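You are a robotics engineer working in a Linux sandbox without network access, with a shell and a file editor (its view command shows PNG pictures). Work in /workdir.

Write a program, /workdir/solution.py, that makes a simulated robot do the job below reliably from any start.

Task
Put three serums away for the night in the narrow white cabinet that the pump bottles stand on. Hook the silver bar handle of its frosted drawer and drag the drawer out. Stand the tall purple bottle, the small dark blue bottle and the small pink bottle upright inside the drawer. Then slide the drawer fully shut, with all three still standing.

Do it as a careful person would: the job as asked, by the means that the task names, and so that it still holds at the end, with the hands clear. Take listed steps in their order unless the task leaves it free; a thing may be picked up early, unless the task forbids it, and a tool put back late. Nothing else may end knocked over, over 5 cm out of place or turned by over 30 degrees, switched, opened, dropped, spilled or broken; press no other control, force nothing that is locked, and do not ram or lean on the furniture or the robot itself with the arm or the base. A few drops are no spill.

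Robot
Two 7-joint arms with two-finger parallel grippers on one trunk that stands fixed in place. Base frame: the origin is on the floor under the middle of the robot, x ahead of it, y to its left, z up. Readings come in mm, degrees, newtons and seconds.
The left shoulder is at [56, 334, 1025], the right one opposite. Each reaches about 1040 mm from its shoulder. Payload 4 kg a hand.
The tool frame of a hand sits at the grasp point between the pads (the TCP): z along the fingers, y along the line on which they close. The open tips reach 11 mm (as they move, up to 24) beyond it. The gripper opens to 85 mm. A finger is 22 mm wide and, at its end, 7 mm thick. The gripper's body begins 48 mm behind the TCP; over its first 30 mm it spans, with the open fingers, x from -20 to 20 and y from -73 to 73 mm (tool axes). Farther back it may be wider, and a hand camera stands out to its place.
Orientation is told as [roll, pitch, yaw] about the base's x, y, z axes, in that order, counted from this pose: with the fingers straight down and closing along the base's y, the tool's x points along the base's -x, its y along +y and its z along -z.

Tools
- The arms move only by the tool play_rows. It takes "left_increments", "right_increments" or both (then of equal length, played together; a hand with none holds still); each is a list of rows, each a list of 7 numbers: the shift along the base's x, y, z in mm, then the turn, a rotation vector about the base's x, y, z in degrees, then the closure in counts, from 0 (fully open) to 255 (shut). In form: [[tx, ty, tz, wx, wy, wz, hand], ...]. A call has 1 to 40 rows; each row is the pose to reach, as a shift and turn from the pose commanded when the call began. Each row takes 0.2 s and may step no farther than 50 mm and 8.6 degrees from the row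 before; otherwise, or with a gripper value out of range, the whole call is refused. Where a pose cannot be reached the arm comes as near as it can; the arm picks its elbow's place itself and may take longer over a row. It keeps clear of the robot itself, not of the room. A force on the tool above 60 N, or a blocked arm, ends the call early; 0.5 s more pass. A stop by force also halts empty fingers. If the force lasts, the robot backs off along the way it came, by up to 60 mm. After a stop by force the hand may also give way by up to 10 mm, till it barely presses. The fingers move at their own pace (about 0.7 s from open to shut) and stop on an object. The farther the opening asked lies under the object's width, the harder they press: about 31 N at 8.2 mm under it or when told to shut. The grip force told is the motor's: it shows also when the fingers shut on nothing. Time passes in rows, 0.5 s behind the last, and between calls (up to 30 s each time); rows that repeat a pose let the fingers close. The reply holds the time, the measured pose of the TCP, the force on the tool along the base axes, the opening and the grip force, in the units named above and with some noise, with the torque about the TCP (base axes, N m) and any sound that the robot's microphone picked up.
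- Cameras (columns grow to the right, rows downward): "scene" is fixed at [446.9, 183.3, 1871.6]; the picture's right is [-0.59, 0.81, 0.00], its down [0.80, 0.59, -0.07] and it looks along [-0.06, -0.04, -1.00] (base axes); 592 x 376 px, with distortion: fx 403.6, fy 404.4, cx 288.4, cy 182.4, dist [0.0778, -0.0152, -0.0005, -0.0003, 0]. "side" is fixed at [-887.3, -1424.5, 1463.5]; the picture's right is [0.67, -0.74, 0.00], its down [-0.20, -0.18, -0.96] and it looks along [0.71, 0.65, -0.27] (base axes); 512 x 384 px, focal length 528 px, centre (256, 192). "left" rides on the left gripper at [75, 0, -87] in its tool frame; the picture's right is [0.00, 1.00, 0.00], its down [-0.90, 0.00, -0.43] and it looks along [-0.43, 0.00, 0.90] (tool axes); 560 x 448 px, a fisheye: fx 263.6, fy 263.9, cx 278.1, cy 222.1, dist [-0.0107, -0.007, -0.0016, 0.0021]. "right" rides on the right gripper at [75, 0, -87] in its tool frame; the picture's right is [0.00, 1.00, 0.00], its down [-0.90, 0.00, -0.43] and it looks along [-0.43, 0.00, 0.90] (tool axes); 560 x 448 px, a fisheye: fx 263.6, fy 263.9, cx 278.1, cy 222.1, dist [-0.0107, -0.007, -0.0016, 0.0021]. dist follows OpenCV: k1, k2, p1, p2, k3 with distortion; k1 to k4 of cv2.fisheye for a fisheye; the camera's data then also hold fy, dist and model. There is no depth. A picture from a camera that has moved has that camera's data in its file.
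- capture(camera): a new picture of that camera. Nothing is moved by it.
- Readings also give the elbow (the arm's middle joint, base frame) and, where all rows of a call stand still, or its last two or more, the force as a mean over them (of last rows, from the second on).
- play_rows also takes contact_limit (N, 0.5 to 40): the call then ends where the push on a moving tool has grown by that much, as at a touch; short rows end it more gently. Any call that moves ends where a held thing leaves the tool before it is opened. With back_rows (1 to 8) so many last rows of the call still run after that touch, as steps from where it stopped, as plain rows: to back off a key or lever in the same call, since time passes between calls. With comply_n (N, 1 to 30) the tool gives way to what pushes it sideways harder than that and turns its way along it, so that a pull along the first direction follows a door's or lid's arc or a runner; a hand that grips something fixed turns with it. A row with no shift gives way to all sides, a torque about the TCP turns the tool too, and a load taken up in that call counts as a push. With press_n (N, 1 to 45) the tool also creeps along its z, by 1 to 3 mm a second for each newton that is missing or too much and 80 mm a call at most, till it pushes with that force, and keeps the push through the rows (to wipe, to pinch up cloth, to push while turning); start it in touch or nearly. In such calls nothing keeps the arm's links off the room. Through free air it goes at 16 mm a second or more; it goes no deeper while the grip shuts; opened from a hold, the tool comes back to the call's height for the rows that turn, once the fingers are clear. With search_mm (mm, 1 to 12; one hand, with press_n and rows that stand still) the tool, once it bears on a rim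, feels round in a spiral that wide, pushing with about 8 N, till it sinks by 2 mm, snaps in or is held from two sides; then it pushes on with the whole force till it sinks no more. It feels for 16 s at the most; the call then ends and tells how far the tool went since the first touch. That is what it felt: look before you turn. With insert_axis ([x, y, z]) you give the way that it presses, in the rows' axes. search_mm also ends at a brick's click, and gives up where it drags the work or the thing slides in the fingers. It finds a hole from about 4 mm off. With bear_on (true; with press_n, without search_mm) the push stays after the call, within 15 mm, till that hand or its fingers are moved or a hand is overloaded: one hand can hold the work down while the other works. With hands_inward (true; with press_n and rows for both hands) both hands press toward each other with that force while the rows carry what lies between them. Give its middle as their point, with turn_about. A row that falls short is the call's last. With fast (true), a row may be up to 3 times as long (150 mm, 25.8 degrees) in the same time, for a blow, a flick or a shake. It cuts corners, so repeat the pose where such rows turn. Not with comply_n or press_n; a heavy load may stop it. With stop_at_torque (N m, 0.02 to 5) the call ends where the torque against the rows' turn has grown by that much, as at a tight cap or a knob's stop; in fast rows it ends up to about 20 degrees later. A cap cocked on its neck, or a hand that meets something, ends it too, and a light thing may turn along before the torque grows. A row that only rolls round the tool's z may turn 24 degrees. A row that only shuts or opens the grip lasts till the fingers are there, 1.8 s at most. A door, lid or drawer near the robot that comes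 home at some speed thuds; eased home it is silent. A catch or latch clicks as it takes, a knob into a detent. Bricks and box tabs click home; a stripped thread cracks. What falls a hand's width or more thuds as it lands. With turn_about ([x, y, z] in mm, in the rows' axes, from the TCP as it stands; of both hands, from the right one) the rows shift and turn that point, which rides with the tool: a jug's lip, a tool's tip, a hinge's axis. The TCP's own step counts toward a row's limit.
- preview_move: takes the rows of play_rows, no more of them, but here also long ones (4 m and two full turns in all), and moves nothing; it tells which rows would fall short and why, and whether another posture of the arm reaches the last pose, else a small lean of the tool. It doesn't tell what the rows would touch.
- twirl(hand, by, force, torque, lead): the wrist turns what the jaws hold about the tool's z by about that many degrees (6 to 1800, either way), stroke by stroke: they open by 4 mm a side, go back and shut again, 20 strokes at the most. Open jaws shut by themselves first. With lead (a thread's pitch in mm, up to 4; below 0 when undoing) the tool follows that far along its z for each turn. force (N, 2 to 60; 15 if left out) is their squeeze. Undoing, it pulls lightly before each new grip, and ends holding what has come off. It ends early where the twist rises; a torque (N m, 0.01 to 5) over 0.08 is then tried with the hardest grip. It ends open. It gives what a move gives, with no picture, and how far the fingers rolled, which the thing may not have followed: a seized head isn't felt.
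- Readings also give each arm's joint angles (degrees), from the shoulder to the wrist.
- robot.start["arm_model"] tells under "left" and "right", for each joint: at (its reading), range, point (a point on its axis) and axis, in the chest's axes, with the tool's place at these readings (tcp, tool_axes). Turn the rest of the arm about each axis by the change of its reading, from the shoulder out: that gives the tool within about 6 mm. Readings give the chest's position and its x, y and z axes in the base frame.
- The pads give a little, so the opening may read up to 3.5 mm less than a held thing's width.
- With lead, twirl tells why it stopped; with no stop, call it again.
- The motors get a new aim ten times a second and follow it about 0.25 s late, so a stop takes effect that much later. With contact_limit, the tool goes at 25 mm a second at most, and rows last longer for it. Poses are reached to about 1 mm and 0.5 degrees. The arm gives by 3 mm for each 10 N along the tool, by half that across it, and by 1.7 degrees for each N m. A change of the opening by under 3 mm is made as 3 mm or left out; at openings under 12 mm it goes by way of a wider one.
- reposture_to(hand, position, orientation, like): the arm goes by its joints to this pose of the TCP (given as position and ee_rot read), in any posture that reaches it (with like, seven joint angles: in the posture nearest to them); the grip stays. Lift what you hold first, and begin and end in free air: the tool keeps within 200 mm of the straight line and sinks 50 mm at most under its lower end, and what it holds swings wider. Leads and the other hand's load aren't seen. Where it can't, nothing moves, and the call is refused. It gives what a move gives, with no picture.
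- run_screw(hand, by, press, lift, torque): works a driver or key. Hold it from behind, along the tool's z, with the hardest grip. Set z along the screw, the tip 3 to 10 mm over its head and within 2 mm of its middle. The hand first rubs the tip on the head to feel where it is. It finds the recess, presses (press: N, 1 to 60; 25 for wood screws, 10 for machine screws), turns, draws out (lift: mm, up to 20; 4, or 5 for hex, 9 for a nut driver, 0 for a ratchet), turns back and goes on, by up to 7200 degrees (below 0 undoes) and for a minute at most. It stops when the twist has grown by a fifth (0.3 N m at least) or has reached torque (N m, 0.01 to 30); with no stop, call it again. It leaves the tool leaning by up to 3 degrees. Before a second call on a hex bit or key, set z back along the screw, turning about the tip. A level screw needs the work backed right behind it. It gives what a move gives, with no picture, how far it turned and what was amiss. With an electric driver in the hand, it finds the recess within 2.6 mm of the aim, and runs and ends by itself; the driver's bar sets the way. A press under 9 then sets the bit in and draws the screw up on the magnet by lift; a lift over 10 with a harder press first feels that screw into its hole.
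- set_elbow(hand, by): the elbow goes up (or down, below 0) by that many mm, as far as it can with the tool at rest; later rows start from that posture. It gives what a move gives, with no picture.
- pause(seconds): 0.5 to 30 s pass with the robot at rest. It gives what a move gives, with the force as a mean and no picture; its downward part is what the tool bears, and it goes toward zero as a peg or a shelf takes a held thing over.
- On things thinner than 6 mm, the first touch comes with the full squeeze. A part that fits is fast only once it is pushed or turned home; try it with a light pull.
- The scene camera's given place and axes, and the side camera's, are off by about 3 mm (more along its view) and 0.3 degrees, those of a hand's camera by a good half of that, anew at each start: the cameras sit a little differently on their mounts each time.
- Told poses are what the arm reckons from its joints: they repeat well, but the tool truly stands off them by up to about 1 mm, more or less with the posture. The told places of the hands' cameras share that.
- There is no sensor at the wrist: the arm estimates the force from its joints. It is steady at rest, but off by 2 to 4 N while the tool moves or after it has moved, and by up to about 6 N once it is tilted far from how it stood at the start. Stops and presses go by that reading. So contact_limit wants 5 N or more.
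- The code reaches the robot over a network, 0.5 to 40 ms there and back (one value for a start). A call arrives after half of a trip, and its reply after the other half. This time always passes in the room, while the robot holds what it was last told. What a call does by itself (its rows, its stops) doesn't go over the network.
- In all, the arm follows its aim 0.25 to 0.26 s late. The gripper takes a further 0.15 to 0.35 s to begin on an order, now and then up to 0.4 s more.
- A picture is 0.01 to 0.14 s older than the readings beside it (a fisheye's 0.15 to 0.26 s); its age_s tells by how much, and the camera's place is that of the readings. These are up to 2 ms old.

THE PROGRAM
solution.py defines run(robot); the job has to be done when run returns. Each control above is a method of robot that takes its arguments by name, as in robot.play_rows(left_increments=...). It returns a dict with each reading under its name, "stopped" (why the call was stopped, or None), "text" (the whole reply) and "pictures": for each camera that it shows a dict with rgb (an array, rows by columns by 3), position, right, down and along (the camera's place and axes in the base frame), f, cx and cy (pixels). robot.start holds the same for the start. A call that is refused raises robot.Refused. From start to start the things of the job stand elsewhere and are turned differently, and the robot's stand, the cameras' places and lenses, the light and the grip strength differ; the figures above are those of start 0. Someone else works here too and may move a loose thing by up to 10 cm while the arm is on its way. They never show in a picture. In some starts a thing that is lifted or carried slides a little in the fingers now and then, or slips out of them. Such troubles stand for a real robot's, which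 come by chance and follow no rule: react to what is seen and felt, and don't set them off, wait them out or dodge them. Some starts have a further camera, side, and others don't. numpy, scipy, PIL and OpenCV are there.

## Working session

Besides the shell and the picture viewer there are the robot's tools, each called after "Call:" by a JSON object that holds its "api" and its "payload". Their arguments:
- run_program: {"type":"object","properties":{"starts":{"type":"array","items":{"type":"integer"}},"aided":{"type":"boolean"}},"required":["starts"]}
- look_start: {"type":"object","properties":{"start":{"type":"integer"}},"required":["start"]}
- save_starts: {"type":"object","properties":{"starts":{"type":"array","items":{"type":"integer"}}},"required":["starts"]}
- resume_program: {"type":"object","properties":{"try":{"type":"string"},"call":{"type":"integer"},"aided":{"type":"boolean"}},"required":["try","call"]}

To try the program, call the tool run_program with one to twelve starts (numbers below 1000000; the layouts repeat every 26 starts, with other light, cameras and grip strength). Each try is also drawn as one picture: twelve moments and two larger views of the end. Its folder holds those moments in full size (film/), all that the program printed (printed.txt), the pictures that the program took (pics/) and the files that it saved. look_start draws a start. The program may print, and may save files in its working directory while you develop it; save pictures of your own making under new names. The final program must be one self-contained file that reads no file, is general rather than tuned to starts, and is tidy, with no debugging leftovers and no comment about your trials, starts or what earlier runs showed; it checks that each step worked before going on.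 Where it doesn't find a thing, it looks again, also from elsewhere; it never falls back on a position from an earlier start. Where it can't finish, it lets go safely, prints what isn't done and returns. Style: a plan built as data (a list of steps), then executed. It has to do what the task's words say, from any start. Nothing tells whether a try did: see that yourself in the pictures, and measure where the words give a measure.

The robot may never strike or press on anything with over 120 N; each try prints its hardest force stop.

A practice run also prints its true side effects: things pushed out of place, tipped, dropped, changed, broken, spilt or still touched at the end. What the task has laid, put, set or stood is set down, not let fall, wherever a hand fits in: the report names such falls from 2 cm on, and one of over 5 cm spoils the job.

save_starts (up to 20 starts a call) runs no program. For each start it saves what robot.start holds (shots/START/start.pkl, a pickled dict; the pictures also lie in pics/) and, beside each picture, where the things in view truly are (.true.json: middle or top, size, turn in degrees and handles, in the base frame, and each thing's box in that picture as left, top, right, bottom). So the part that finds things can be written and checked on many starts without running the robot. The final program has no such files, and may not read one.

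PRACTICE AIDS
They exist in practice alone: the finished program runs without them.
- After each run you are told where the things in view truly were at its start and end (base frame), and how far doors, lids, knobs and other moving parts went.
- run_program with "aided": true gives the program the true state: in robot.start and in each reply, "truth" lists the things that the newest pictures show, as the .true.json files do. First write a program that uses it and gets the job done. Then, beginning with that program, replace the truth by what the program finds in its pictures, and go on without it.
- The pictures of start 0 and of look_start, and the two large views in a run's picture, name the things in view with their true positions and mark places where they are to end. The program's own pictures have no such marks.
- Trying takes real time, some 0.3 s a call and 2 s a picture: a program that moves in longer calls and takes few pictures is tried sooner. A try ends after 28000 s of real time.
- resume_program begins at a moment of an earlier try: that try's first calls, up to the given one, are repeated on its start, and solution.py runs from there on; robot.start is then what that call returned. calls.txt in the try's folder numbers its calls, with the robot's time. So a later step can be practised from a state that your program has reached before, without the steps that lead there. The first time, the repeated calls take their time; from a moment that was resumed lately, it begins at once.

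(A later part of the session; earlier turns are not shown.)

```bash
cd /workdir && ls && wc -l src/*.py && cat src/10_geom.py src/20_space.py src/30_hand.py
```

```text
base.py
build.sh
cam.py
data.py
ex.py
kin.py
mkex.sh
mont.py
off.py
pics
plan0.py
runs
shots
show.py
solution.py
src
start0
summ.py
t_cab.py
t_cab2.py
t_cal.py
t_cal2.py
t_chk.py
t_col.py
t_fit.py
t_hand.py
t_mask.py
t_prof.py
t_rect.py
t_rim.py
t_still.py
t_sur.py
tmp
wire.py
  119 src/10_geom.py
   66 src/20_space.py
  111 src/30_hand.py
   64 src/40_view.py
   76 src/42_cabinet.py
  148 src/44_bottles.py
  117 src/50_plan.py
  347 src/60_job.py
  120 src/dev_job.py
   70 src/dev_wrap.py
   20 src/ex_slip.py
 1258 total
"""Put the purple, the dark blue and the pink serum upright into the cabinet's drawer.

Lengths are in mm and angles in degrees. Places are told in the cabinet's frame unless
said otherwise: its origin is on the floor under the middle of the shut drawer's bar,
x points into the cabinet, y to the left and z up.
"""
from collections import namedtuple

import cv2
import numpy as np
from scipy import ndimage
from scipy.optimize import least_squares
from scipy.spatial.transform import Rotation

UP = np.array([0.0, 0.0, 1.0])

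# The furniture's build, as boxes of (x range, y range, z range).
TOP_Z, FLOOR_Z, BAR_Z, BAR_WIDTH, TRAVEL = 900.0, 603.0, 655.0, 12.0, 330.0
CABINET = ((12, 498), (-178, 178), (0, TOP_Z))
DRAWER = (
    ((-6, 26), (-131, 131), (649, 661)),      # bar
    ((25, 33), (-143, 143), (590, 856)),      # frosted front
    ((33, 47), (-135, 135), (590, 702)),      # the tray's front wall
    ((40, 400), (127, 135), (590, 702)),      # left wall
    ((40, 400), (-135, -127), (590, 702)),    # right wall
    ((239, 400), (-118, 118), (590, 785)),    # cartons in the back
    ((40, 400), (-127, 127), (590, FLOOR_Z)),  # floor
)
# Places in the drawer, as seen when it is shut, in the order in which they are filled.
SLOTS = ((102, -85), (170, -55), (104, -22), (140, 40), (105, 95))



class Build(namedtuple("Build", "radius height")):
    """A pump bottle's size. Its gold collar runs from the shoulder to the neck."""

    neck = property(lambda self: 0.725 * self.height)
    shoulder = property(lambda self: self.neck - 17)
    pump = property(lambda self: 0.94 * self.height)


SMALL, MEDIUM, TALL = Build(15.0, 116), Build(15.0, 132), Build(18.5, 175)
SERUMS = {"purple": TALL, "dark blue": SMALL, "pink": SMALL}
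# Colours beside the cabinet's white, as the mean and spread of log red/green, blue/green and brightness.
COLOURS = {
    "purple": ((0.15, 0.23, -0.25), (0.07, 0.10, 0.32)),
    "dark blue": ((-0.14, 0.38, -0.85), (0.11, 0.17, 0.43)),
    "pink": ((0.15, 0.01, -0.13), (0.055, 0.07, 0.25)),
    "gold": ((0.17, -0.33, -0.30), (0.085, 0.11, 0.31)),
}
Pose = namedtuple("Pose", "position axes")


class Trouble(Exception):
    """A step could not be done."""


# ---------------------------------------------------------------- geometry

def unit(vector):
    return vector / np.linalg.norm(vector, axis=-1, keepdims=True)


def turn(vector):
    """The matrix of a rotation vector."""
    return Rotation.from_rotvec(vector, degrees=True).as_matrix()


def turn_between(start, end):
    return Rotation.from_matrix(end @ start.T).as_rotvec(degrees=True)


def aim(yaw, pitch):
    """Tool axes that point along yaw and down by pitch, with the camera on top."""
    return turn(UP * yaw) @ turn([0, pitch, 0]) @ np.array([[0, 0, 1], [0, -1, 0], [1, 0, 0]])


def pose_at(x, y, z, yaw, pitch):
    return Pose(np.array([x, y, z], float), aim(yaw, pitch))


def shifted(pose, shift):
    return Pose(pose.position + shift, pose.axes)


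def blend(start, end, share):
    spin = turn(share * turn_between(start.axes, end.axes))
    return Pose(start.position + share * (end.position - start.position), spin @ start.axes)


def steps_between(start, end, step, angle):
    return int(np.ceil(max(np.linalg.norm(end.position - start.position) / step,
                           np.linalg.norm(turn_between(start.axes, end.axes)) / angle, 1)))


class Frame:
    """A level frame that stands at (x, y) of the base frame, turned by yaw."""

    def __init__(self, x=0.0, y=0.0, yaw=0.0):
        self.place = np.array([x, y, yaw], float)
        self.origin = np.array([x, y, 0.0])
        self.axes = turn(UP * yaw)

    def to_base(self, points):
        return self.origin + np.asarray(points, float) @ self.axes.T

    def from_base(self, points):
        return (np.asarray(points, float) - self.origin) @ self.axes


class Bottle:
    """A standing bottle with its foot's middle; name is None for those that are to stay."""

    def __init__(self, name, build, foot):
        self.name, self.build, self.foot = name, build, np.array(foot, float)

    @property
    def in_drawer(self):
        return self.foot[2] < TOP_Z - 100


# ---------------------------------------------------------------- clearance

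def box_points(*ranges, step=9):
    lines = [np.linspace(low, high, int(np.ceil((high - low) / step)) + 1) for low, high in ranges]
    points = np.stack(np.meshgrid(*lines, indexing="ij"), -1)
    skin = np.ones(points.shape[:3], bool)
    skin[1:-1, 1:-1, 1:-1] = False
    return points[skin]


def tube_points(heights, radii):
    angles = np.radians(np.arange(0, 360, 15))
    return np.vstack([np.c_[r * np.cos(angles), r * np.sin(angles), np.full(len(angles), z)]
                      for z, r in np.broadcast(heights, radii)])


def hand_points(opening):
    """Points on the skin of the gripper, its cameras and the wrist, in the tool frame."""
    half = opening / 2
    finger = [box_points((-11, 11), (half, half + 8), (0, 22)),
              box_points((-11, 11), (half, half + 14), (-18, 0))]
    for back in range(20, 95, 8):
        outer = np.interp(back, [20, 25, 78, 95], [half + 22, half + 27, max(65, half + 31), 60])
        finger.append(box_points((-19, 19), (half + 4 if back < 48 else 0, outer), (-back, -back)))
    finger = np.vstack(finger)
    backs = np.arange(95, 360, 12)
    return np.vstack([finger, finger * [1, -1, 1],
                      tube_points(-backs, np.interp(backs, [240, 300], [38, 48])),
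                      box_points((-54, -33), (-17, 17), (-122, -85)),
                      box_points((38, 98), (-14, 14), (-118, -85)),
                      box_points((36, 80), (-45, 45), (-164, -143))])


def held_points(bottle, grasp):
    """Points on the skin of a bottle, with room for it to sag, in the frame of the tool that holds it."""
    skin = tube_points(np.linspace(-20, bottle.build.height, 14), bottle.build.radius)
    return (bottle.foot + skin - grasp.position) @ grasp.axes


class Space:
    """The cabinet with its drawer slid out, and bottles, as things to keep clear of."""

    def __init__(self, slide, bottles):
        self.boxes = np.array((CABINET,) + DRAWER, float)
        self.boxes[1:, 0] -= slide
        self.posts = np.array([(*bottle.foot[:2], bottle.build.radius, bottle.foot[2] + bottle.build.height)
                               for bottle in bottles] + [(1e4, 1e4, 0, 0)])

    def gap(self, points, pose, floors=True):
        """The least distance of tool points at a pose; without floors, only to walls and bottles."""
        points = (pose.position + points @ pose.axes.T)[:, None]
        boxes = self.boxes if floors else self.boxes[1:-1]
        out = np.maximum(np.maximum(boxes[..., 0] - points, points - boxes[..., 1]), 0)
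        aside = np.linalg.norm(points[..., :2] - self.posts[:, :2], axis=-1) - self.posts[:, 2]
        over = points[..., 2] - self.posts[:, 3]
        return min(np.sqrt((out ** 2).sum(-1).min()),
                   np.hypot(np.maximum(aside, 0), np.maximum(over, 0)).min())

    def gap_along(self, points, poses, floors=True):
        gaps = []
        for start, end in zip(poses, poses[1:]):
            count = steps_between(start, end, 15, 5)
            gaps += [self.gap(points, blend(start, end, k / count), floors) for k in range(count + 1)]
        return min(gaps)


# ---------------------------------------------------------------- arms

class Hand:
    """One arm, moved by poses that are told in a frame."""

    FINGERS_DOWN = np.diag([-1.0, 1.0, -1.0])
    EASY_POSTURE = [-40, 35, -55, 110, -20, -40, -20]
    WRIST_BACK, REACH = 309.5, 718.0

    def __init__(self, robot, side):
        self.robot, self.side, self.frame = robot, side, Frame()
        chest = np.array(robot.start["chest position"])
        joint = robot.start["arm_model"][side]["point"][1]
        self.base_shoulder = chest + np.array(joint) @ np.array(robot.start["chest axes"])
        self.reply, self.mount_error = robot.start, None
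        self.closure = self.closure_for(self.opening)

    def read(self, name):
        return np.array(self.reply[f"{self.side}_{name}"], float)

    @property
    def base_pose(self):
        spin = Rotation.from_euler("xyz", self.read("ee_rot"), degrees=True).as_matrix()
        return Pose(self.read("position"), spin @ self.FINGERS_DOWN)

    @property
    def pose(self):
        position, axes = self.base_pose
        return Pose(self.frame.from_base(position), self.frame.axes.T @ axes)

    @property
    def opening(self):
        return float(self.read("gripper_width"))

    @property
    def shoulder(self):
        return self.frame.from_base(self.base_shoulder)

    @staticmethod
    def closure_for(opening):
        return int(round(np.interp(opening, [0, 23.4, 34.8, 58.8, 85], [255, 185, 150, 80, 0])))

    def stretch(self, pose):
        """The distance from the shoulder to the wrist at a pose."""
        return np.linalg.norm(pose.position - self.WRIST_BACK * pose.axes[:, 2] - self.shoulder)

    def rows(self, poses):
        here, axes = self.pose, self.frame.axes
        return {f"{self.side}_increments": [
            [*(axes @ (pose.position - here.position)).tolist(),
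             *(axes @ turn_between(here.axes, pose.axes)).tolist(), self.closure] for pose in poses]}

    def can_follow(self, poses):
        if max(self.stretch(pose) for pose in poses) > self.REACH + 4:
            return False
        try:
            reply = self.robot.preview_move(**self.rows(poses))
        except self.robot.Refused:
            return False
        return "would fall short" not in reply["text"]

    def move(self, goal, speed=170, **options):
        """Go straight to goal, easing in and out; tell whether nothing stopped the hand."""
        start = self.pose
        count = steps_between(start, goal, speed / 5, min(speed / 20, 7.5))
        if "contact_limit" in options:
            pace = np.ones(count)
        else:
            pace = np.convolve(np.ones(count), np.ones(3))
        poses = [blend(start, goal, share) for share in np.cumsum(pace) / pace.sum()] + [goal]
        for first in range(0, len(poses), 40):
            part = poses[first:first + 40]
            self.reply = self.robot.play_rows(**self.rows(part), **options)
            if self.reply["stopped"]:
                return False
        return True

    def go(self, *poses, speed=170):
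        """Move through free air from pose to pose."""
        for pose in poses:
            for _ in range(2):
                if not self.move(pose, speed):
                    raise Trouble(f"the {self.side} hand was {self.reply['stopped']}")
                if steps_between(self.pose, pose, 2.5, 2) == 1:
                    break
            if steps_between(self.pose, pose, 8, 4) > 1:
                raise Trouble(f"the {self.side} hand did not get to its place")

    def grip(self, opening):
        self.closure = self.closure_for(opening)
        self.reply = self.robot.play_rows(**self.rows([self.pose] * 3))

    def unwind(self, pose):
        """Swing through free air to a pose of the base frame, in an easy posture."""
        angles = Rotation.from_matrix(pose.axes @ self.FINGERS_DOWN).as_euler("xyz", degrees=True)
        self.reply = self.robot.reposture_to(hand=self.side, position=pose.position.tolist(),
                                             orientation=angles.tolist(), like=self.EASY_POSTURE)
        if steps_between(self.base_pose, pose, 15, 5) > 1:
            raise Trouble(f"the {self.side} arm did not get to its rest")

    def look(self):
        """A picture by the hand's camera; the first one has to be taken with the fingers fully open."""
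        self.reply = self.robot.pause(seconds=0.5)
        view = View(self.robot.capture(camera=self.side)["pictures"][self.side])
        if self.mount_error is None:
            self.mount_error = view.mount_error(self.base_pose)
        view.position += self.base_pose.axes @ self.mount_error
        view.mask_hand(self.base_pose, self.opening)
        return view
```

```bash
cd /workdir && cat src/40_view.py src/42_cabinet.py src/44_bottles.py
```

```text
# ---------------------------------------------------------------- pictures

class View:
    """A picture with its camera, in the base frame; clear masks what is not worth looking at."""

    def __init__(self, picture):
        self.rgb = np.asarray(picture["rgb"], np.float32)
        self.position = np.array(picture["position"], float)
        self.axes = np.array([picture["right"], picture["down"], picture["along"]], float)
        self.focal = np.array([picture["f"], picture.get("fy", picture["f"])])
        self.centre = np.array([picture["cx"], picture["cy"]])
        self.lens = np.r_[picture.get("dist", []), np.zeros(5)]
        self.fisheye = picture.get("model") == "fisheye"
        self.pale = ndimage.gaussian_filter(self.rgb.min(-1), 0.6)
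        self.clear = np.ones(self.pale.shape, np.float32)

    def project(self, points):
        x, y, z = np.moveaxis((points - self.position) @ self.axes.T, -1, 0)
        k = self.lens
        if self.fisheye:
            radius = np.hypot(x, y) + 1e-9
            angle = np.arctan2(radius, z)
            scale = angle * np.polyval([k[3], k[2], k[1], k[0], 1], np.minimum(angle ** 2, 2)) / radius
            flat = np.stack([x * scale, y * scale], -1)
        else:
            x, y = x / np.maximum(z, 1), y / np.maximum(z, 1)
            square = np.minimum(x * x + y * y, 2)
            scale = np.polyval([k[4], k[1], k[0], 1], square)
            flat = np.stack([x * scale + 2 * k[2] * x * y + k[3] * (square + 2 * x * x),
                             y * scale + 2 * k[3] * x * y + k[2] * (square + 2 * y * y)], -1)
        return self.centre + self.focal * flat

    def mask_hand(self, pose, opening):
        """Leave out the rim of a hand camera's lens and the gripper in front of it."""
        rows, columns = np.indices(self.clear.shape)
        self.clear[np.hypot(columns - self.centre[0], rows - self.centre[1]) > 1.04 * self.focal[0]] = 0
        half = opening / 2
        tip = box_points((-11, 11), (half - 0.5, half + 10), (-20, 24 - 0.13 * opening))
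        link = np.vstack([box_points((-19, 19), (half + 3, half + 27), (-25, -18)),
                          box_points((-19, 19), (14, 70), (-80, -70))])
        palm = box_points((-30, 30), (-75, 75), (-110, -76))
        for part in (tip, tip * [1, -1, 1], link, link * [1, -1, 1], palm):
            outline = cv2.convexHull(self.project(pose.position + part @ pose.axes.T).astype(np.int32))
            cv2.fillConvexPoly(self.clear, outline, 0)

    def mount_error(self, pose):
        """How far a hand camera sits from its told place, by the holes in the fully open fingers."""
        holes = np.array([(19.5, side * y, z) for y, z in ((29.5, -58.1), (23.9, -64.5)) for side in (-1, 1)])
        level = np.log(self.rgb.mean(-1) + 8)
        dents = np.minimum(ndimage.gaussian_filter(level, 5) - ndimage.gaussian_filter(level, 2.5), 0.9)
        errors = np.stack(np.meshgrid(*[np.arange(-7, 7.1, 0.35)] * 3), -1).reshape(-1, 1, 3)
        depths = np.clip(sample(dents, self.project(pose.position + (holes - errors) @ pose.axes.T)), 0, None)
        fits = np.prod(depths, -1) ** 0.25
        return errors[fits.argmax(), 0] if fits.max() > 0.12 else np.zeros(3)


def sample(image, pixels):
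    """The image's values at pixels; zero outside."""
    flat = pixels.reshape(-1, 2).astype(np.float32)
    grid = np.resize(flat, (len(flat) // 1000 + 1, 1000, 2))
    values = cv2.remap(image, grid, None, cv2.INTER_LINEAR)
    return values.reshape(grid.size // 2, -1)[:len(flat)].reshape(pixels.shape[:-1] + image.shape[2:])


# ---------------------------------------------------------------- finding the cabinet

def locate_top(views):
    """Rough frames for the cabinet, from white oblongs that all views share at its top's level."""
    step, near, half = 5, CABINET[0][0], CABINET[1][1]
    across, along = np.mgrid[-130:131, -130:131] * step
    middle = np.array([800.0, 100.0, 0.0])
    oblong = np.zeros((2 * half // step + 13, 60), np.float32)
    oblong[6:-6, 6:] = 1
    inner = cv2.erode(oblong, np.ones((3, 3))) - cv2.erode(oblong, np.ones((15, 15)))
    outer = 1 - cv2.dilate(oblong, np.ones((3, 3)))
    pattern = inner / inner.sum() - outer / outer.sum()
    grid = middle + np.stack([along, across, np.full(along.shape, TOP_Z)], -1)
    white = np.full(along.shape, np.inf)
    for view in views:
        pixels = view.project(grid)
        seen = sample(view.clear, pixels) > 0.99
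        pale = sample(view.pale, pixels) / np.percentile(view.pale, 95)
        white = np.where(seen, np.minimum(white, pale), white)
    white = np.clip(np.nan_to_num(white, posinf=0.5), 0.25, 0.7).astype(np.float32)
    frames = []
    for yaw in range(-45, 91, 3):
        turned = np.stack([along, across], -1) @ turn(UP * yaw)[:2, :2].T / step + 130
        match = cv2.matchTemplate(sample(white, turned), pattern, cv2.TM_CCORR)
        row, column = np.unravel_index(match.argmax(), match.shape)
        corner = [(column + 5.5 - 130) * step - near, (row + len(oblong) / 2 - 130.5) * step, 0]
        frames.append(Frame(*(middle + turn(UP * yaw) @ corner)[:2], yaw))
    return frames


def outline_points(view, frame):
    """Points on those edges of the cabinet that bound it in a view, with steps along and off them."""
    box, eye = np.array(CABINET, float), frame.from_base(view.position)
    box[2, 0] = 400
    found = []
    for axis, first, second in ((0, 1, 2), (1, 0, 2), (2, 0, 1)):
        for i, j in np.ndindex(2, 2):
            facing = [(eye[k] - box[k, side]) * (2 * side - 1) > 0 for k, side in ((first, i), (second, j))]
            if facing[0] != facing[1] and (second != 2 or j == 1):
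                points = np.zeros((30, 3, 3))
                points[..., axis] = np.linspace(box[axis, 0] + 10, box[axis, 1] - 10, 30)[:, None]
                points[..., first], points[..., second] = box[first, i], box[second, j]
                points[:, 1, axis] += 1
                points[:, 2, [first, second]] += 2 * i - 1, 2 * j - 1
                found.append(points)
    return np.vstack(found)


def find_edges(view, frame, reach):
    """Outline points of the cabinet with the pixels and normals of the edges seen near them."""
    points = outline_points(view, frame)
    pixels, ahead, outside = np.moveaxis(view.project(frame.to_base(points)), 1, 0)
    normals = unit(ahead - pixels)[:, ::-1] * [1, -1]
    normals *= np.sign(((outside - pixels) * normals).sum(-1, keepdims=True))
    offsets = np.arange(-reach - 1, reach + 1.1, 0.25)
    lines = pixels[:, None] + offsets[:, None] * normals[:, None]
    pale = sample(view.pale, lines) / np.percentile(view.pale, 95)
    fall = pale[:, :-8] - pale[:, 8:]
    good = (fall.max(1) > 0.15) & (sample(view.clear, lines).min(1) > 0.99)
    edges = pixels + offsets[4:-4][fall.argmax(1), None] * normals
    return points[good, 0], edges[good], normals[good]


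def fit_cabinet(views, frame):
    """The frame that lays the cabinet's outline on its edges, and how many edge points agree."""
    def misses(place, edges):
        return np.concatenate([((view.project(Frame(*place).to_base(points)) - pixels) * normals).sum(-1)
                               for view, (points, pixels, normals) in zip(views, edges)] + [np.zeros(3)])

    for reach in (10, 5, 3):
        edges = [find_edges(view, frame, reach) for view in views]
        fit = least_squares(misses, frame.place, args=(edges,), loss="cauchy", f_scale=reach / 3)
        frame = Frame(*fit.x)
    return frame, int((np.abs(fit.fun) < 2).sum())


# ---------------------------------------------------------------- finding bottles

def grid_of(xs, ys, zs):
    return np.stack(np.meshgrid(xs, ys, zs), -1).reshape(-1, 3).astype(float)


def arc(radius, span=60, count=5):
    angles = np.radians(np.linspace(-span, span, count))
    return np.c_[radius * np.cos(angles), radius * np.sin(angles)]


def flanks(distance):
    return [(0, -distance), (0, distance)]


TOP_GRID = grid_of(np.arange(24, 488, 3), np.arange(-168, 169, 3), [TOP_Z])
NEARBY = grid_of(np.arange(-10, 10.1, 0.8), np.arange(-10, 10.1, 0.8), [0])
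THERE = 0.75         # the least fit of a bottle that stands where it is looked for


class Sight:
    """A view in the cabinet's frame, with maps of how well each pixel fits each colour."""

    def __init__(self, view, frame, white_points=TOP_GRID[::7]):
        self.view, self.frame, self.eye = view, frame, frame.from_base(view.position)
        level = np.log(ndimage.gaussian_filter(view.rgb, (0.5, 0.5, 0)) / self.white(white_points) + 0.08)
        tone = np.stack([level[..., 0] - level[..., 1], level[..., 2] - level[..., 1], level.mean(-1)], -1)
        maps = {name: np.exp(-0.5 * (((tone - mean) / spread) ** 2).sum(-1))
                for name, (mean, spread) in COLOURS.items()}
        maps["black"] = np.clip((-1.0 - tone[..., 2]) / 0.6, 0, 1) * np.exp(-8 * tone[..., 0] ** 2)
        self.maps = {name: (fit * view.clear).astype(np.float32) for name, fit in maps.items()}
        self.light = ndimage.gaussian_filter(np.log(view.rgb[..., 0] + 6), 0.7)

    def white(self, points):
        """The colour in which a white surface shows, of which some points may be covered."""
        pixels = self.view.project(self.frame.to_base(points))
        colours = sample(self.view.rgb, pixels)[sample(self.view.clear, pixels) > 0.99]
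        if len(colours) < 50:
            colours = self.view.rgb[self.view.clear > 0]
        return np.median(colours[colours.min(1) >= np.percentile(colours.min(1), 55)], 0) + 1

    def spots(self, feet, heights, rim):
        """Pixels of points round bottles' axes; rim holds their steps toward the camera and aside."""
        aside = unit(np.cross(UP, self.eye - feet))
        basis = np.stack([np.cross(aside, UP), aside, np.broadcast_to(UP, aside.shape)], -2)
        steps = np.array([(*step, height) for height in heights for step in rim])
        return self.view.project(self.frame.to_base(feet[..., None, :] + steps @ basis))

    def share(self, colour, feet, heights, rim):
        return sample(self.maps[colour], self.spots(feet, heights, rim)).mean(-1)

    def head_fit(self, build, feet):
        """How well a gold collar with a black pump on it shows for bottles at feet."""
        r = build.radius
        collar = self.share("gold", feet, [build.neck - 10, build.neck - 3], arc(r))
        spill = (self.share("gold", feet, [build.neck - 7], flanks(r + 4))
                 + self.share("gold", feet, [build.shoulder - 3], arc(r, 30, 3))) / 2
        pump = self.share("black", feet, [build.neck + 4, build.pump - 9, build.pump - 1], flanks(0.35 * r))
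        return np.sqrt(np.maximum(collar - spill, 0) * pump)

    def rim_fit(self, build, feet):
        """How well the dark rims of the cap's and the pump's tops show for bottles at feet."""
        distance = np.linalg.norm(feet.mean(0) + build.height * UP - self.eye)
        step = max(0.5, 1.4 * distance / self.view.focal[0])
        fits = []
        for height, radius in ((build.height, build.radius - 0.7), (build.pump, 0.535 * build.radius)):
            inside, outside = (sample(self.light, self.spots(feet, [height], -arc(r, 110, 25)))
                               for r in (radius - step, radius + step))
            fits.append(np.clip(4 * (outside - inside), -1, 1).mean(-1))
        return 0.55 * fits[0] + 0.45 * fits[1]

    def body_fit(self, name, feet):
        """How well the colour of a serum shows for bottles at feet; a label may hide most of it."""
        build = SERUMS[name]
        heights = np.linspace(8, build.shoulder - 5, 7)
        return (self.share(name, feet, heights, arc(build.radius))
                - self.share(name, feet, heights, flanks(build.radius + 4)))

    def find(self, bottle):
        """The place close to its known one where a bottle fits best, and that fit."""
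        feet = bottle.foot + NEARBY
        fits = self.head_fit(bottle.build, feet) + self.rim_fit(bottle.build, feet)
        if bottle.name:
            fits += self.body_fit(bottle.name, feet)
        return np.average(feet, 0, np.maximum(fits - fits.max() + 0.15, 0)), fits.max()

    def sag(self, build, foot):
        """How far a held bottle hangs below foot; zero where that does not show clearly."""
        toward = unit((self.eye - foot) * [1, 1, 0])
        steps = grid_of(np.arange(-6, 6.1, 0.5), np.arange(-1, 1.1, 0.5), np.arange(-8, 56, 1.5))
        fits = self.rim_fit(build, foot + steps @ np.array([toward, np.cross(UP, toward), -UP]))
        return steps[fits.argmax(), 2] if fits.max() > 0.62 else 0.0

    def shows(self, build, feet, others=()):
        """Whether the heads of bottles at feet are in view: neither behind the hand nor behind others."""
        spots = self.spots(feet, [build.shoulder, build.height], flanks(build.radius))
        shown = sample(self.view.clear, spots).min(-1) > 0.99
        for other in others:
            shown &= ~self.hides(other, feet + UP * (build.neck - 7))
        return shown

    def hides(self, bottle, points):
        """Whether a bottle stands in the lines of sight to points, or has its collar behind them."""
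        lines = points - self.eye
        share = (lines[..., :2] @ (bottle.foot - self.eye)[:2]) / (lines[..., :2] ** 2).sum(-1)
        nearest = self.eye + share[..., None] * lines - bottle.foot
        reach = bottle.build.radius * np.abs(lines[..., 2]) / np.linalg.norm(lines[..., :2], axis=-1) + 3
        before = (share < 1) & (nearest[..., 2] < bottle.build.height + reach)
        on_collar = np.abs(nearest[..., 2] - bottle.build.neck + 7) < 12 + reach
        return (np.linalg.norm(nearest[..., :2], axis=-1) < bottle.build.radius + 5) & (before | on_collar)


def has_left(bottle, sights, bottles):
    """Whether the known place of a bottle is in plain view, and the bottle is not there."""
    others = [other for other in bottles if other is not bottle]
    fits = [sight.find(bottle)[1] for sight in sights if sight.shows(bottle.build, bottle.foot, others)]
    return bool(fits) and np.mean(fits) < THERE


def survey(sights, known):
    """The bottles that stand on the cabinet besides the known ones."""
    builds = (SMALL, MEDIUM, TALL)
    fits = np.array([[sight.head_fit(build, TOP_GRID) for sight in sights] for build in builds])
    shown = np.array([[sight.shows(build, TOP_GRID) for sight in sights] for build in builds])
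    found, fresh = [], known
    while True:
        for bottle in fresh:
            for build, mask in zip(builds, shown):
                mask &= np.linalg.norm(TOP_GRID - bottle.foot, axis=-1) > build.radius + bottle.build.radius - 3
                mask &= ~np.array([sight.hides(bottle, TOP_GRID + UP * (build.neck - 7)) for sight in sights])
        votes = (fits * shown).sum(1) - 0.5 * (fits * shown).max(1) - 0.25 * (shown & (fits < 0.1)).sum(1)
        kind, cell = np.unravel_index(votes.argmax(), votes.shape)
        if votes[kind, cell] < 0.5:
            return found
        fresh = [Bottle(None, builds[kind], TOP_GRID[cell])]
        found += fresh


def name_serum(name, sights, bottles):
    """Give a serum's name to the nameless bottle that clearly shows its colour."""
    fitting = [bottle for bottle in bottles if not bottle.name and bottle.build.radius == SERUMS[name].radius]
    hues = [np.mean(sorted(sight.body_fit(name, bottle.foot) for sight in sights)[-2:]) for bottle in fitting]
    second, best = sorted(hues + [0, 0.03])[-2:]
    if best > 2.5 * max(second, 0.03):
        bottle = fitting[int(np.argmax(hues))]
        bottle.name, bottle.build = name, SERUMS[name]
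```

```bash
cd /workdir && cat src/50_plan.py src/60_job.py src/dev_wrap.py build.sh
```

```text
# ---------------------------------------------------------------- choosing grasps and ways

Move = namedtuple("Move", "gap opening look hover grasp carry place")
FINGER_PLAY = 8      # room between each open finger and the bottle
LIFT = 50            # a bottle first rises straight by this much
PAD_LEAD = 6         # the bottle sits this far beyond the TCP, in the middle of the pads


def heading(pose):
    return unit(pose.axes[:, 2] * [1, 1, 0])


def side_grasp(foot, build, yaw, pitch):
    """The pose that holds a standing bottle just under its cap."""
    axes = aim(yaw, pitch)
    return Pose(foot + UP * (build.shoulder + 1) - PAD_LEAD * axes[:, 2], axes)


def held_foot(pose, build):
    """The foot of a bottle that a side grasp holds as it was taken."""
    return pose.position + PAD_LEAD * pose.axes[:, 2] - UP * (build.shoulder + 1)


def best_place(hand, space, build, feet, pitch, yaws):
    """The roomiest way to stand a bottle at one of feet, which come in order of preference."""
    skin = hand_points(2 * (build.radius + FINGER_PLAY))
    best = (-np.inf, 0, None)
    for cost, foot in feet:
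        around = space.gap(tube_points([20, build.height], build.radius), Pose(foot, np.eye(3)), False)
        for yaw in yaws:
            pose = side_grasp(foot, build, yaw, pitch)
            if min(around, 17) - cost > best[0] and 330 < hand.stretch(pose) < hand.REACH:
                gap = min(around, space.gap(skin, pose))
                merit = min(gap, 17) - cost - 0.02 * abs(yaw - np.mean(yaws))
                best = max(best, (merit, gap, pose), key=lambda choice: choice[0])
    return best[1:]


def side_grasps(hand, space, bottle, pitch):
    """Grasps of a standing bottle at one pitch, as (cost, gap, pose)."""
    skin = hand_points(2 * (bottle.build.radius + FINGER_PLAY))
    toward = bottle.foot - hand.shoulder
    natural = np.degrees(np.arctan2(toward[1], toward[0]))
    for swing in range(-60, 61, 4):
        pose = side_grasp(bottle.foot, bottle.build, natural + swing, pitch)
        stretch = hand.stretch(shifted(pose, LIFT * UP))
        if 340 < stretch < hand.REACH:
            cost = 0.04 * abs(swing) + 0.08 * max(stretch - 680, 0) + 0.15 * abs(pitch - 36)
            yield cost, space.gap(skin, pose), pose


def way_down(hand, space, bottle, grasp, opening, gap):
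    """A pose to look from and a pose clear above the bottle, from which the open hand comes to the grasp."""
    skin = hand_points(opening)
    rise = bottle.foot[2] + bottle.build.height - grasp.position[2] + 45
    for back in (0, 30, 60, 100, 150):
        hover = shifted(grasp, UP * rise - back * heading(grasp))
        if hand.stretch(hover) < hand.REACH and space.gap_along(skin, [hover, grasp]) > min(gap, 12) - 2:
            looks = [shifted(grasp, UP * (rise + up) - max(back + 20, 80) * heading(grasp)) for up in (10, 45, 80)]
            return max(looks, key=lambda look: min(space.gap_along(skin, [look, hover]), 20)), hover
    return None


def way_across(hand, space, bottle, grasp, place, gap):
    """The lowest roomy way that carries a bottle from grasp to above place."""
    skin, load = hand_points(2 * bottle.build.radius), held_points(bottle, grasp)
    best = (-np.inf, None)
    for rise in (LIFT + 10, 110, 165, 230):
        for back in (0, 50, 110, 190):
            away = shifted(grasp, UP * rise - back * heading(grasp))
            over = Pose(np.r_[place.position[:2], max(away.position[2], place.position[2] + rise)],
                        place.axes)
            way = [shifted(grasp, LIFT * UP), away, over]
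            if max(hand.stretch(pose) for pose in way) > hand.REACH:
                continue
            near, far = (min(space.gap_along(skin, part), space.gap_along(load, part, False))
                         for part in (way[:2], way[1:]))
            merit = min(near - min(gap, 14), far - 20, 0) - 0.01 * rise - 0.002 * back
            if min(near, far) > 3 and merit > best[0]:
                best = (merit, way)
        if best[0] > -0.01 * rise - 1:
            break
    return best[1]


def plan_move(hand, space, bottle, feet, yaws):
    """The roomiest way for a hand to take a standing bottle and stand it at one of feet."""
    choices = []
    for pitch in (40, 35, 30, 25, 20):
        grasps = [choice for choice in side_grasps(hand, space, bottle, pitch) if choice[1] > 3]
        if grasps:
            room, place = best_place(hand, space, bottle.build, feet, pitch, yaws)
            if room > 5:
                choices += [(min(gap, 24) + min(room, 14) - cost, gap, room, grasp, place)
                            for cost, gap, grasp in grasps]
    opening = 2 * (bottle.build.radius + FINGER_PLAY)
    for _, gap, room, grasp, place in sorted(choices, key=lambda choice: -choice[0])[:8]:
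        down = way_down(hand, space, bottle, grasp, opening, gap)
        carry = down and way_across(hand, space, bottle, grasp, place, gap)
        if carry and hand.can_follow([*down, grasp, *carry, place]):
            return Move(min(gap, room), opening, *down, grasp, carry, place)
    return None


def way_to(hand, space, goal):
    """Poses that take the empty hand to goal, over whatever stands between."""
    start, skin = hand.pose, hand_points(85)
    need = min(space.gap(skin, start) - 2, space.gap(skin, goal) - 2, 25)
    for level in (0, 1060, 1120, 1180, 1240):
        lifted = [Pose(np.r_[pose.position[:2], level], pose.axes)
                  for pose in (start, goal) if pose.position[2] < level]
        way = lifted + [goal] if goal.position[2] < level else lifted[:1] + [goal]
        if space.gap_along(skin, [start] + way) >= need and hand.can_follow(way):
            return way
    return None


# ---------------------------------------------------------------- the job

# Rests of the hands, in the base frame, and further turns of them in which to look for the cabinet.
RESTS = {"left": pose_at(580, 380, 1200, -20, 25), "right": pose_at(600, -270, 1200, 25, 25)}
GLANCES = (0, 20, -20)
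# Poses from which the top is surveyed: at first by both hands, later by the left one alone.
FIRST_TOUR = {"left": [pose_at(50, 150, 1190, -65, 35)],
              "right": [pose_at(-90, 70, 1140, -15, 18), pose_at(-100, -130, 1130, 10, 15)]}
LEFT_TOUR = [pose_at(120, 210, 1190, -85, 32), pose_at(20, 170, 1190, -60, 35),
             pose_at(-60, 100, 1140, -38, 25), pose_at(-90, 0, 1130, -20, 25)]
# The right hand's way down in front of the drawer, and its axes with one finger behind the bar.
WAY_TO_BAR = [pose_at(-170, -60, 1050, 0, 20), pose_at(-130, 0, 750, 0, 20)]
HOOK_AXES, HOOK_OPENING = aim(0, 50) @ turn([0, 0, 90]), 23.4
SQUEEZE = 8.5        # the jaws are asked this far under a bottle's width
PLACING_YAWS = range(-122, -57, 8)


class Job:
    """The steps of the job, and what is known about the cabinet and the bottles."""

    def __init__(self, robot):
        self.robot = robot
        self.left, self.right = Hand(robot, "left"), Hand(robot, "right")
        self.frame, self.views, self.bottles = Frame(), [], []
        self.slide = 0.0         # how far the drawer is out
        self.hooked = None       # the right hand's pose on the bar of the shut drawer
        self.held = None         # the bottle in the left hand

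    def space(self, without=None):
        return Space(self.slide, [bottle for bottle in self.bottles if bottle is not without])

    def on_top(self):
        return [bottle for bottle in self.bottles if not bottle.in_drawer]

    def unseen(self):
        return [name for name in SERUMS if all(bottle.name != name for bottle in self.bottles)]

    def travel(self, hand, goal):
        way = way_to(hand, self.space(), goal)
        if way:
            hand.go(*way)
        return bool(way)

    def rest_left(self):
        """Take the empty left hand to its rest, in a posture that has room for every move."""
        hand, rest = self.left, RESTS["left"]
        goal = Pose(self.frame.from_base(rest.position), self.frame.axes.T @ rest.axes)
        if not self.travel(hand, goal):
            hand.go(Pose(np.r_[hand.pose.position[:2], goal.position[2]], hand.pose.axes))
        hand.unwind(rest)

    # ------------------------------------------------------------ looking round

    def find_cabinet(self):
        hands = (self.left, self.right)
        for hand in hands:
            x, y, _ = hand.pose.position
            hand.closure = 0
            hand.go(Pose(np.array([x, np.copysign(max(abs(y), 250), y), 1250]), hand.pose.axes))
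        for glance in GLANCES:
            for hand in hands:
                hand.unwind(Pose(RESTS[hand.side].position, turn(UP * glance) @ RESTS[hand.side].axes))
            self.views = [hand.look() for hand in hands]
            views = self.views + [View(self.robot.capture(camera="scene")["pictures"]["scene"])]
            frame, agreeing = max((fit_cabinet(views, frame) for frame in locate_top(views)), key=lambda fit: fit[1])
            if agreeing > 150:
                self.frame = self.left.frame = self.right.frame = frame
                return
        raise Trouble("the cabinet is not in sight")

    def find_bottles(self):
        for hand in (self.left, self.right):
            for pose in FIRST_TOUR[hand.side]:
                hand.go(pose)
                self.views.append(hand.look())
        frame, agreeing = fit_cabinet(self.views, self.frame)
        if agreeing < 200:
            raise Trouble("what was taken for the cabinet does not have its outline")
        self.frame = self.left.frame = self.right.frame = frame
        self.update_bottles(self.views)
        self.right.go(WAY_TO_BAR[0])
        if self.unseen():
            self.look_again(self.views)
        self.rest_left()
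        if len(self.unseen()) > 1:
            raise Trouble(f"not in sight: {', '.join(self.unseen())}")

    def update_bottles(self, views):
        sights = [Sight(view, self.frame) for view in views]
        gone = [bottle for bottle in self.on_top() if has_left(bottle, sights, self.on_top())]
        self.bottles = [bottle for bottle in self.bottles if bottle not in gone]
        self.bottles += survey(sights, self.on_top())
        for name in self.unseen():
            name_serum(name, sights, self.on_top())

    def look_again(self, views=()):
        """Survey the top anew with the left hand."""
        self.rest_left()
        self.left.grip(85)
        views = [*views, self.left.look()]
        for pose in LEFT_TOUR:
            if self.travel(self.left, pose):
                views.append(self.left.look())
        self.update_bottles(views)

    # ------------------------------------------------------------ the drawer

    def hook_bar(self):
        hand = self.right
        for _ in range(3):
            hand.go(WAY_TO_BAR[1])
            frame, _ = fit_cabinet(self.views + [hand.look()], self.frame)
            bar = Pose(self.frame.from_base(frame.to_base(UP * BAR_Z)), HOOK_AXES)
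            far, near, goal = (shifted(bar, -back * HOOK_AXES[:, 2]) for back in (130, 60, 10))
            hand.closure = hand.closure_for(HOOK_OPENING)
            hand.go(far, near)
            hand.move(goal, 25, contact_limit=8)
            if np.linalg.norm(hand.pose.position - goal.position) < 8:
                hand.grip(0)
                if self.bar_is_held():
                    self.hooked = hand.pose
                    return
                hand.grip(HOOK_OPENING)
            hand.go(near, far, speed=80)
            self.views = self.views[2:]
        raise Trouble("the fingers did not get round the bar")

    def bar_is_held(self):
        return abs(self.right.opening - BAR_WIDTH) < 3

    def drag_to(self, slide, speed, **options):
        """Slide the drawer by its bar, and note how far out it then is."""
        self.right.move(shifted(self.right.pose, [self.slide - slide, 0, 0]), speed, **options)
        self.slide = self.hooked.position[0] - self.right.pose.position[0]
        if not self.bar_is_held():
            raise Trouble("the bar has left the fingers")

    def open_drawer(self):
        for _ in range(3):
            self.drag_to(TRAVEL - 10, 90, comply_n=8)
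            if self.slide > TRAVEL - 20:
                return
        raise Trouble(f"the drawer came out by only {self.slide:.0f} mm")

    def shut_drawer(self):
        self.drag_to(12, 60, comply_n=8)
        for push in (15, 28, 40):
            self.drag_to(-8, 12, contact_limit=push)
            if self.slide < 1.5:
                return
        raise Trouble(f"the drawer stays open by {self.slide:.0f} mm")

    def unhook_bar(self):
        hand, self.hooked = self.right, None
        hand.grip(HOOK_OPENING)
        hand.go(shifted(hand.pose, -70 * HOOK_AXES[:, 2]), speed=60)

    # ------------------------------------------------------------ the bottles

    def stow_serum(self):
        """Stand one more serum in the drawer; whatever goes amiss leads to a new look and a new try."""
        for _ in range(6):
            bottle, move = self.choose()
            if move is None:
                self.look_again()
                self.rest_left()
                bottle, move = self.choose()
            if move is None:
                raise Trouble("no serum is in sight that stands where the fingers have room")
            move = self.approach(bottle, move)
            if move and self.take(bottle, move) and self.carry(bottle, move):
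                self.check_drawer()
                self.rest_left()
                return
            self.rest_left()
        raise Trouble("no serum stayed in the fingers")

    def choose(self):
        """The first serum that can be moved with room to spare, or else the one with most room."""
        stowed = len(self.bottles) - len(self.on_top())
        feet = sorted(((4 * abs(index - stowed) + 0.1 * np.linalg.norm(step), [x - self.slide, y, FLOOR_Z] + step)
                       for index, (x, y) in enumerate(SLOTS) for step in grid_of([0, -10, 10], [0, -10, 10], [0])),
                      key=lambda foot: foot[0])
        best = (None, None)
        for bottle in [bottle for name in SERUMS for bottle in self.on_top() if bottle.name == name]:
            move = plan_move(self.left, self.space(bottle), bottle, feet, PLACING_YAWS)
            if move and (best[1] is None or move.gap > best[1].gap):
                best = (bottle, move)
                if move.gap >= 8:
                    break
        return best

    def approach(self, bottle, move):
        """Bring the open fingers round the bottle, led by the camera; give the move as it then is."""
        hand = self.left
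        hand.closure = hand.closure_for(move.opening)
        if not self.travel(hand, move.look):
            raise Trouble(f"there is no clear way to the {bottle.name} bottle")
        for stage in ("look", "hover"):
            if stage == "hover":
                hand.go(move.hover)
            if not self.sight_neighbours(bottle):
                self.look_again()
                return None
            step = bottle.foot - held_foot(move.grasp, bottle.build)
            move = move._replace(hover=shifted(move.hover, step), grasp=shifted(move.grasp, step),
                                 carry=[shifted(pose, step) for pose in move.carry[:-1]] + move.carry[-1:])
        if self.space(bottle).gap_along(hand_points(move.opening), [move.hover, move.grasp]) < 1.5:
            return None
        hand.go(move.hover)
        if hand.move(move.grasp, 25, contact_limit=7):
            foot, fit = Sight(hand.look(), self.frame).find(bottle)
            if fit > 0.6 and np.linalg.norm(foot - bottle.foot) < 7:
                return move
        hand.go(move.hover, speed=60)
        self.look_again()
        return None

    def sight_neighbours(self, target):
        """Correct the places of the target and of the bottles near it; tell whether all are still there."""
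        sight = Sight(self.left.look(), self.frame)
        for bottle in self.on_top():
            others = [other for other in self.on_top() if other is not bottle]
            if bottle is target or (np.linalg.norm(bottle.foot - target.foot) < 130
                                    and sight.shows(bottle.build, bottle.foot, others)):
                foot, fit = sight.find(bottle)
                if fit < THERE:
                    return False
                if fit > 1.0:
                    bottle.foot = foot
        return True

    def holds(self, bottle):
        return abs(self.left.opening - 2 * bottle.build.radius + 1) < 3.5

    def take(self, bottle, move):
        """Grip and lift the bottle; if it does not hang well, stand it back."""
        hand = self.left
        hand.grip(2 * bottle.build.radius - SQUEEZE)
        if self.holds(bottle):
            self.held = bottle
            if hand.move(move.carry[0], 80) and self.holds(bottle):
                sag = Sight(hand.look(), self.frame).sag(bottle.build, held_foot(hand.pose, bottle.build))
                if sag < 12 and self.holds(bottle):
                    return True
                if self.holds(bottle):
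                    self.set_down(move.grasp)
                    hand.go(shifted(move.hover, sag * UP), speed=80)
                    return False
        self.recover()
        return False

    def carry(self, bottle, move):
        """Take the lifted bottle over to the drawer and stand it there."""
        hand = self.left
        for pose in (*move.carry[1:], shifted(move.place, 80 * UP)):
            if not (hand.move(pose, 110) and self.holds(bottle)):
                self.recover()
                return False
        self.set_down(move.place)
        hand.go(shifted(hand.pose, 110 * UP), speed=80)
        return True

    def set_down(self, pose):
        """Lower the held bottle toward pose till it bears on what is under it, and let it go."""
        hand, bottle, height = self.left, self.held, np.inf
        for _ in range(6):
            if hand.move(shifted(pose, -12 * UP), 20, contact_limit=6):
                break
            level = hand.pose.position[2] - pose.position[2]
            if level < 4 or height - level < 2 or not self.holds(bottle):
                break
            height = level
        bottle.foot = np.r_[held_foot(hand.pose, bottle.build)[:2], held_foot(pose, bottle.build)[2]]
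        hand.grip(2 * (bottle.build.radius + FINGER_PLAY))
        self.held = None

    def recover(self):
        """After a miss or a slip, draw the hand up and see where the bottles are now."""
        hand = self.left
        if self.held and self.holds(self.held):
            raise Trouble(f"the left hand was {hand.reply['stopped']}")
        self.held = None
        hand.grip(hand.opening + SQUEEZE + 2 * FINGER_PLAY)
        hand.go(Pose(np.r_[hand.pose.position[:2], max(hand.pose.position[2], TOP_Z + 200)], hand.pose.axes),
                speed=80)
        self.look_again()

    def check_drawer(self):
        """See that every bottle that was stood in the drawer still stands."""
        hand = self.left
        floor = grid_of(np.arange(70, 200, 4) - self.slide, np.arange(-120, 40, 4), [FLOOR_Z])
        doubtful = [bottle for bottle in self.bottles if bottle.in_drawer]
        hand.go(Pose(np.r_[hand.pose.position[:2], 860], hand.pose.axes))
        for x, y, z, yaw, pitch in ((135, 90, 800, -90, 16), (135, 110, 860, -90, 28), (150, 30, 880, -100, 35)):
            pose = pose_at(x - self.slide, y, z, yaw, pitch)
            if self.space().gap_along(hand_points(60), [hand.pose, pose]) > 8 and hand.can_follow([pose]):
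                hand.closure = hand.closure_for(60)
                hand.go(pose)
                sight = Sight(hand.look(), self.frame, floor)
                doubtful = [bottle for bottle in doubtful if sight.find(bottle)[1] < THERE]
                if not doubtful and not DEV_ALL:
                    return
        if doubtful:
            raise Trouble(f"the {doubtful[0].name} bottle is not seen standing in the drawer")

    def let_go(self):
        """After trouble: stand a held bottle down, if there is a surface under it, and free the bar."""
        if self.held and self.holds(self.held):
            bottle, (position, axes) = self.held, self.left.pose
            foot = held_foot(self.left.pose, bottle.build)
            level = TOP_Z if foot[0] > CABINET[0][0] else FLOOR_Z
            self.set_down(Pose(position + UP * (level - foot[2]), axes))
            self.left.go(shifted(self.left.pose, 110 * UP), speed=80)
        if self.hooked:
            self.unhook_bar()


DEV_ALL = False
PLAN = [
    ("find the cabinet", Job.find_cabinet),
    ("find the bottles on it", Job.find_bottles),
    ("hook the drawer's bar", Job.hook_bar),
    ("drag the drawer out", Job.open_drawer),
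    ("stand the first serum in the drawer", Job.stow_serum),
    ("stand the second serum in the drawer", Job.stow_serum),
    ("stand the third serum in the drawer", Job.stow_serum),
    ("slide the drawer shut", Job.shut_drawer),
    ("take the hand off the bar", Job.unhook_bar),
]


def run(robot):
    job = Job(robot)
    for index, (_, step) in enumerate(PLAN):
        try:
            step(job)
        except (Trouble, robot.Refused) as trouble:
            print(f"Stopped: {trouble}. Not done: {'; '.join(words for words, _ in PLAN[index:])}.")
            try:
                job.let_go()
            except (Trouble, robot.Refused) as second:
                print(f"The hands could not be drawn back: {second}.")
            return
    print("The three serums stand in the drawer, and it is shut.")


# ================= development wrapper (not part of the final program)
import pickle, time, traceback
np.set_printoptions(precision=1, suppress=True, linewidth=200)
DEV_ALL = True
LOG, OUT, CTX = [], [], ['']
def note(*a):
    OUT.append(' '.join(str(x) for x in a))
def trace(cls, name, show=None, loud=False):
    f = getattr(cls, name)
    def g(self, *a, **k):
        t = time.process_time(); CTX.append(name + ''.join(' ' + str(x.name) for x in a if isinstance(x, Bottle)))
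        try: r = f(self, *a, **k)
        finally: c = CTX.pop()
        m = show(self, a, r) if show else ''
        if m is not None:
            note(c, m, '[%.1fs]' % (time.process_time() - t))
            if loud: print(OUT[-1][:200])
        return r
    setattr(cls, name, g)
_look = Hand.look
def look(self):
    v = _look(self)
    LOG.append(dict(LAST[0], tag=CTX[-1], base=tuple(self.base_pose), opening=self.opening, q=self.read('joint angles'), frame=self.frame.place, mount=self.mount_error))
    return v
Hand.look = look
LAST = [None]
class Proxy:
    def __init__(self, r): self.r = r
    def __getattr__(self, n):
        f = getattr(self.r, n)
        if n == 'capture':
            def g(**k):
                LAST[0] = f(**k); return LAST[0]
            return g
        if n in ('play_rows', 'reposture_to'):
            def g(**k):
                r = f(**k)
                if r['stopped']: note('   stop', CTX[-1], r['stopped'][:110])
                if 'sound' in r['text'].lower(): note('   sound', CTX[-1], [l for l in r['text'].split('\n') if 'sound' in l.lower()][0][:150])
                return r
            return g
        return f
def mv(j, a, r):
    b, m = r
    if m is None: return 'NONE'
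    z = m.grasp.axes[:, 2]
    return f"{b.name} {b.foot} gap {m.gap:.0f} yaw {np.degrees(np.arctan2(z[1], z[0])):.0f} pitch {-np.degrees(np.arcsin(z[2])):.0f} away {m.carry[1].position - m.grasp.position} place {m.place.position + [j.slide, 0, 0]}"
q = lambda j: j.left.read('joint angles').round().astype(int).tolist()
trace(Job, 'choose', mv)
trace(Job, 'approach', lambda j, a, r: f"{bool(r)} {a[0].foot} q{q(j)}")
trace(Job, 'take', lambda j, a, r: f"{r} w{j.left.opening}")
trace(Job, 'carry', lambda j, a, r: f"{r} q{q(j)}")
trace(Job, 'set_down', lambda j, a, r: f"{j.left.pose.position - a[0].position}")
trace(Job, 'check_drawer', lambda j, a, r: f"q{q(j)}")
trace(Job, 'sight_neighbours', lambda j, a, r: r)
trace(Job, 'look_again', None, True)
trace(Job, 'recover', None, True)
trace(Job, 'update_bottles', lambda j, a, r: f"{len(a[0])} views {len(j.bottles)} bottles unseen {j.unseen()} frame {j.frame.place}")
trace(Job, 'drag_to', lambda j, a, r: f"{j.slide:.1f} w{j.right.opening}")
trace(Sight, 'sag', lambda j, a, r: r)
trace(Sight, 'find', lambda s, a, r: f"   {r[0] - a[0].foot} {r[1]:.2f}" if a[0].name and (a[0].in_drawer or a[0].name in CTX[-1]) or r[1] < THERE else None)
_run = run
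def run(robot):
    LOG.append(dict(robot.start, tag='start'))
    try: _run(Proxy(robot))
    except Exception: note(traceback.format_exc()); print(traceback.format_exc()[-600:])
    finally:
        pickle.dump(LOG, open('log.pkl', 'wb')); open('out.txt', 'w').write('\n'.join(OUT) + '\n')
cat src/[0-9]*.py > solution.py
if [ "$1" = dev ]; then cat src/dev_wrap.py $2 >> solution.py; fi
python -c "import ast;ast.parse(open('solution.py').read())"; wc -l solution.py
```

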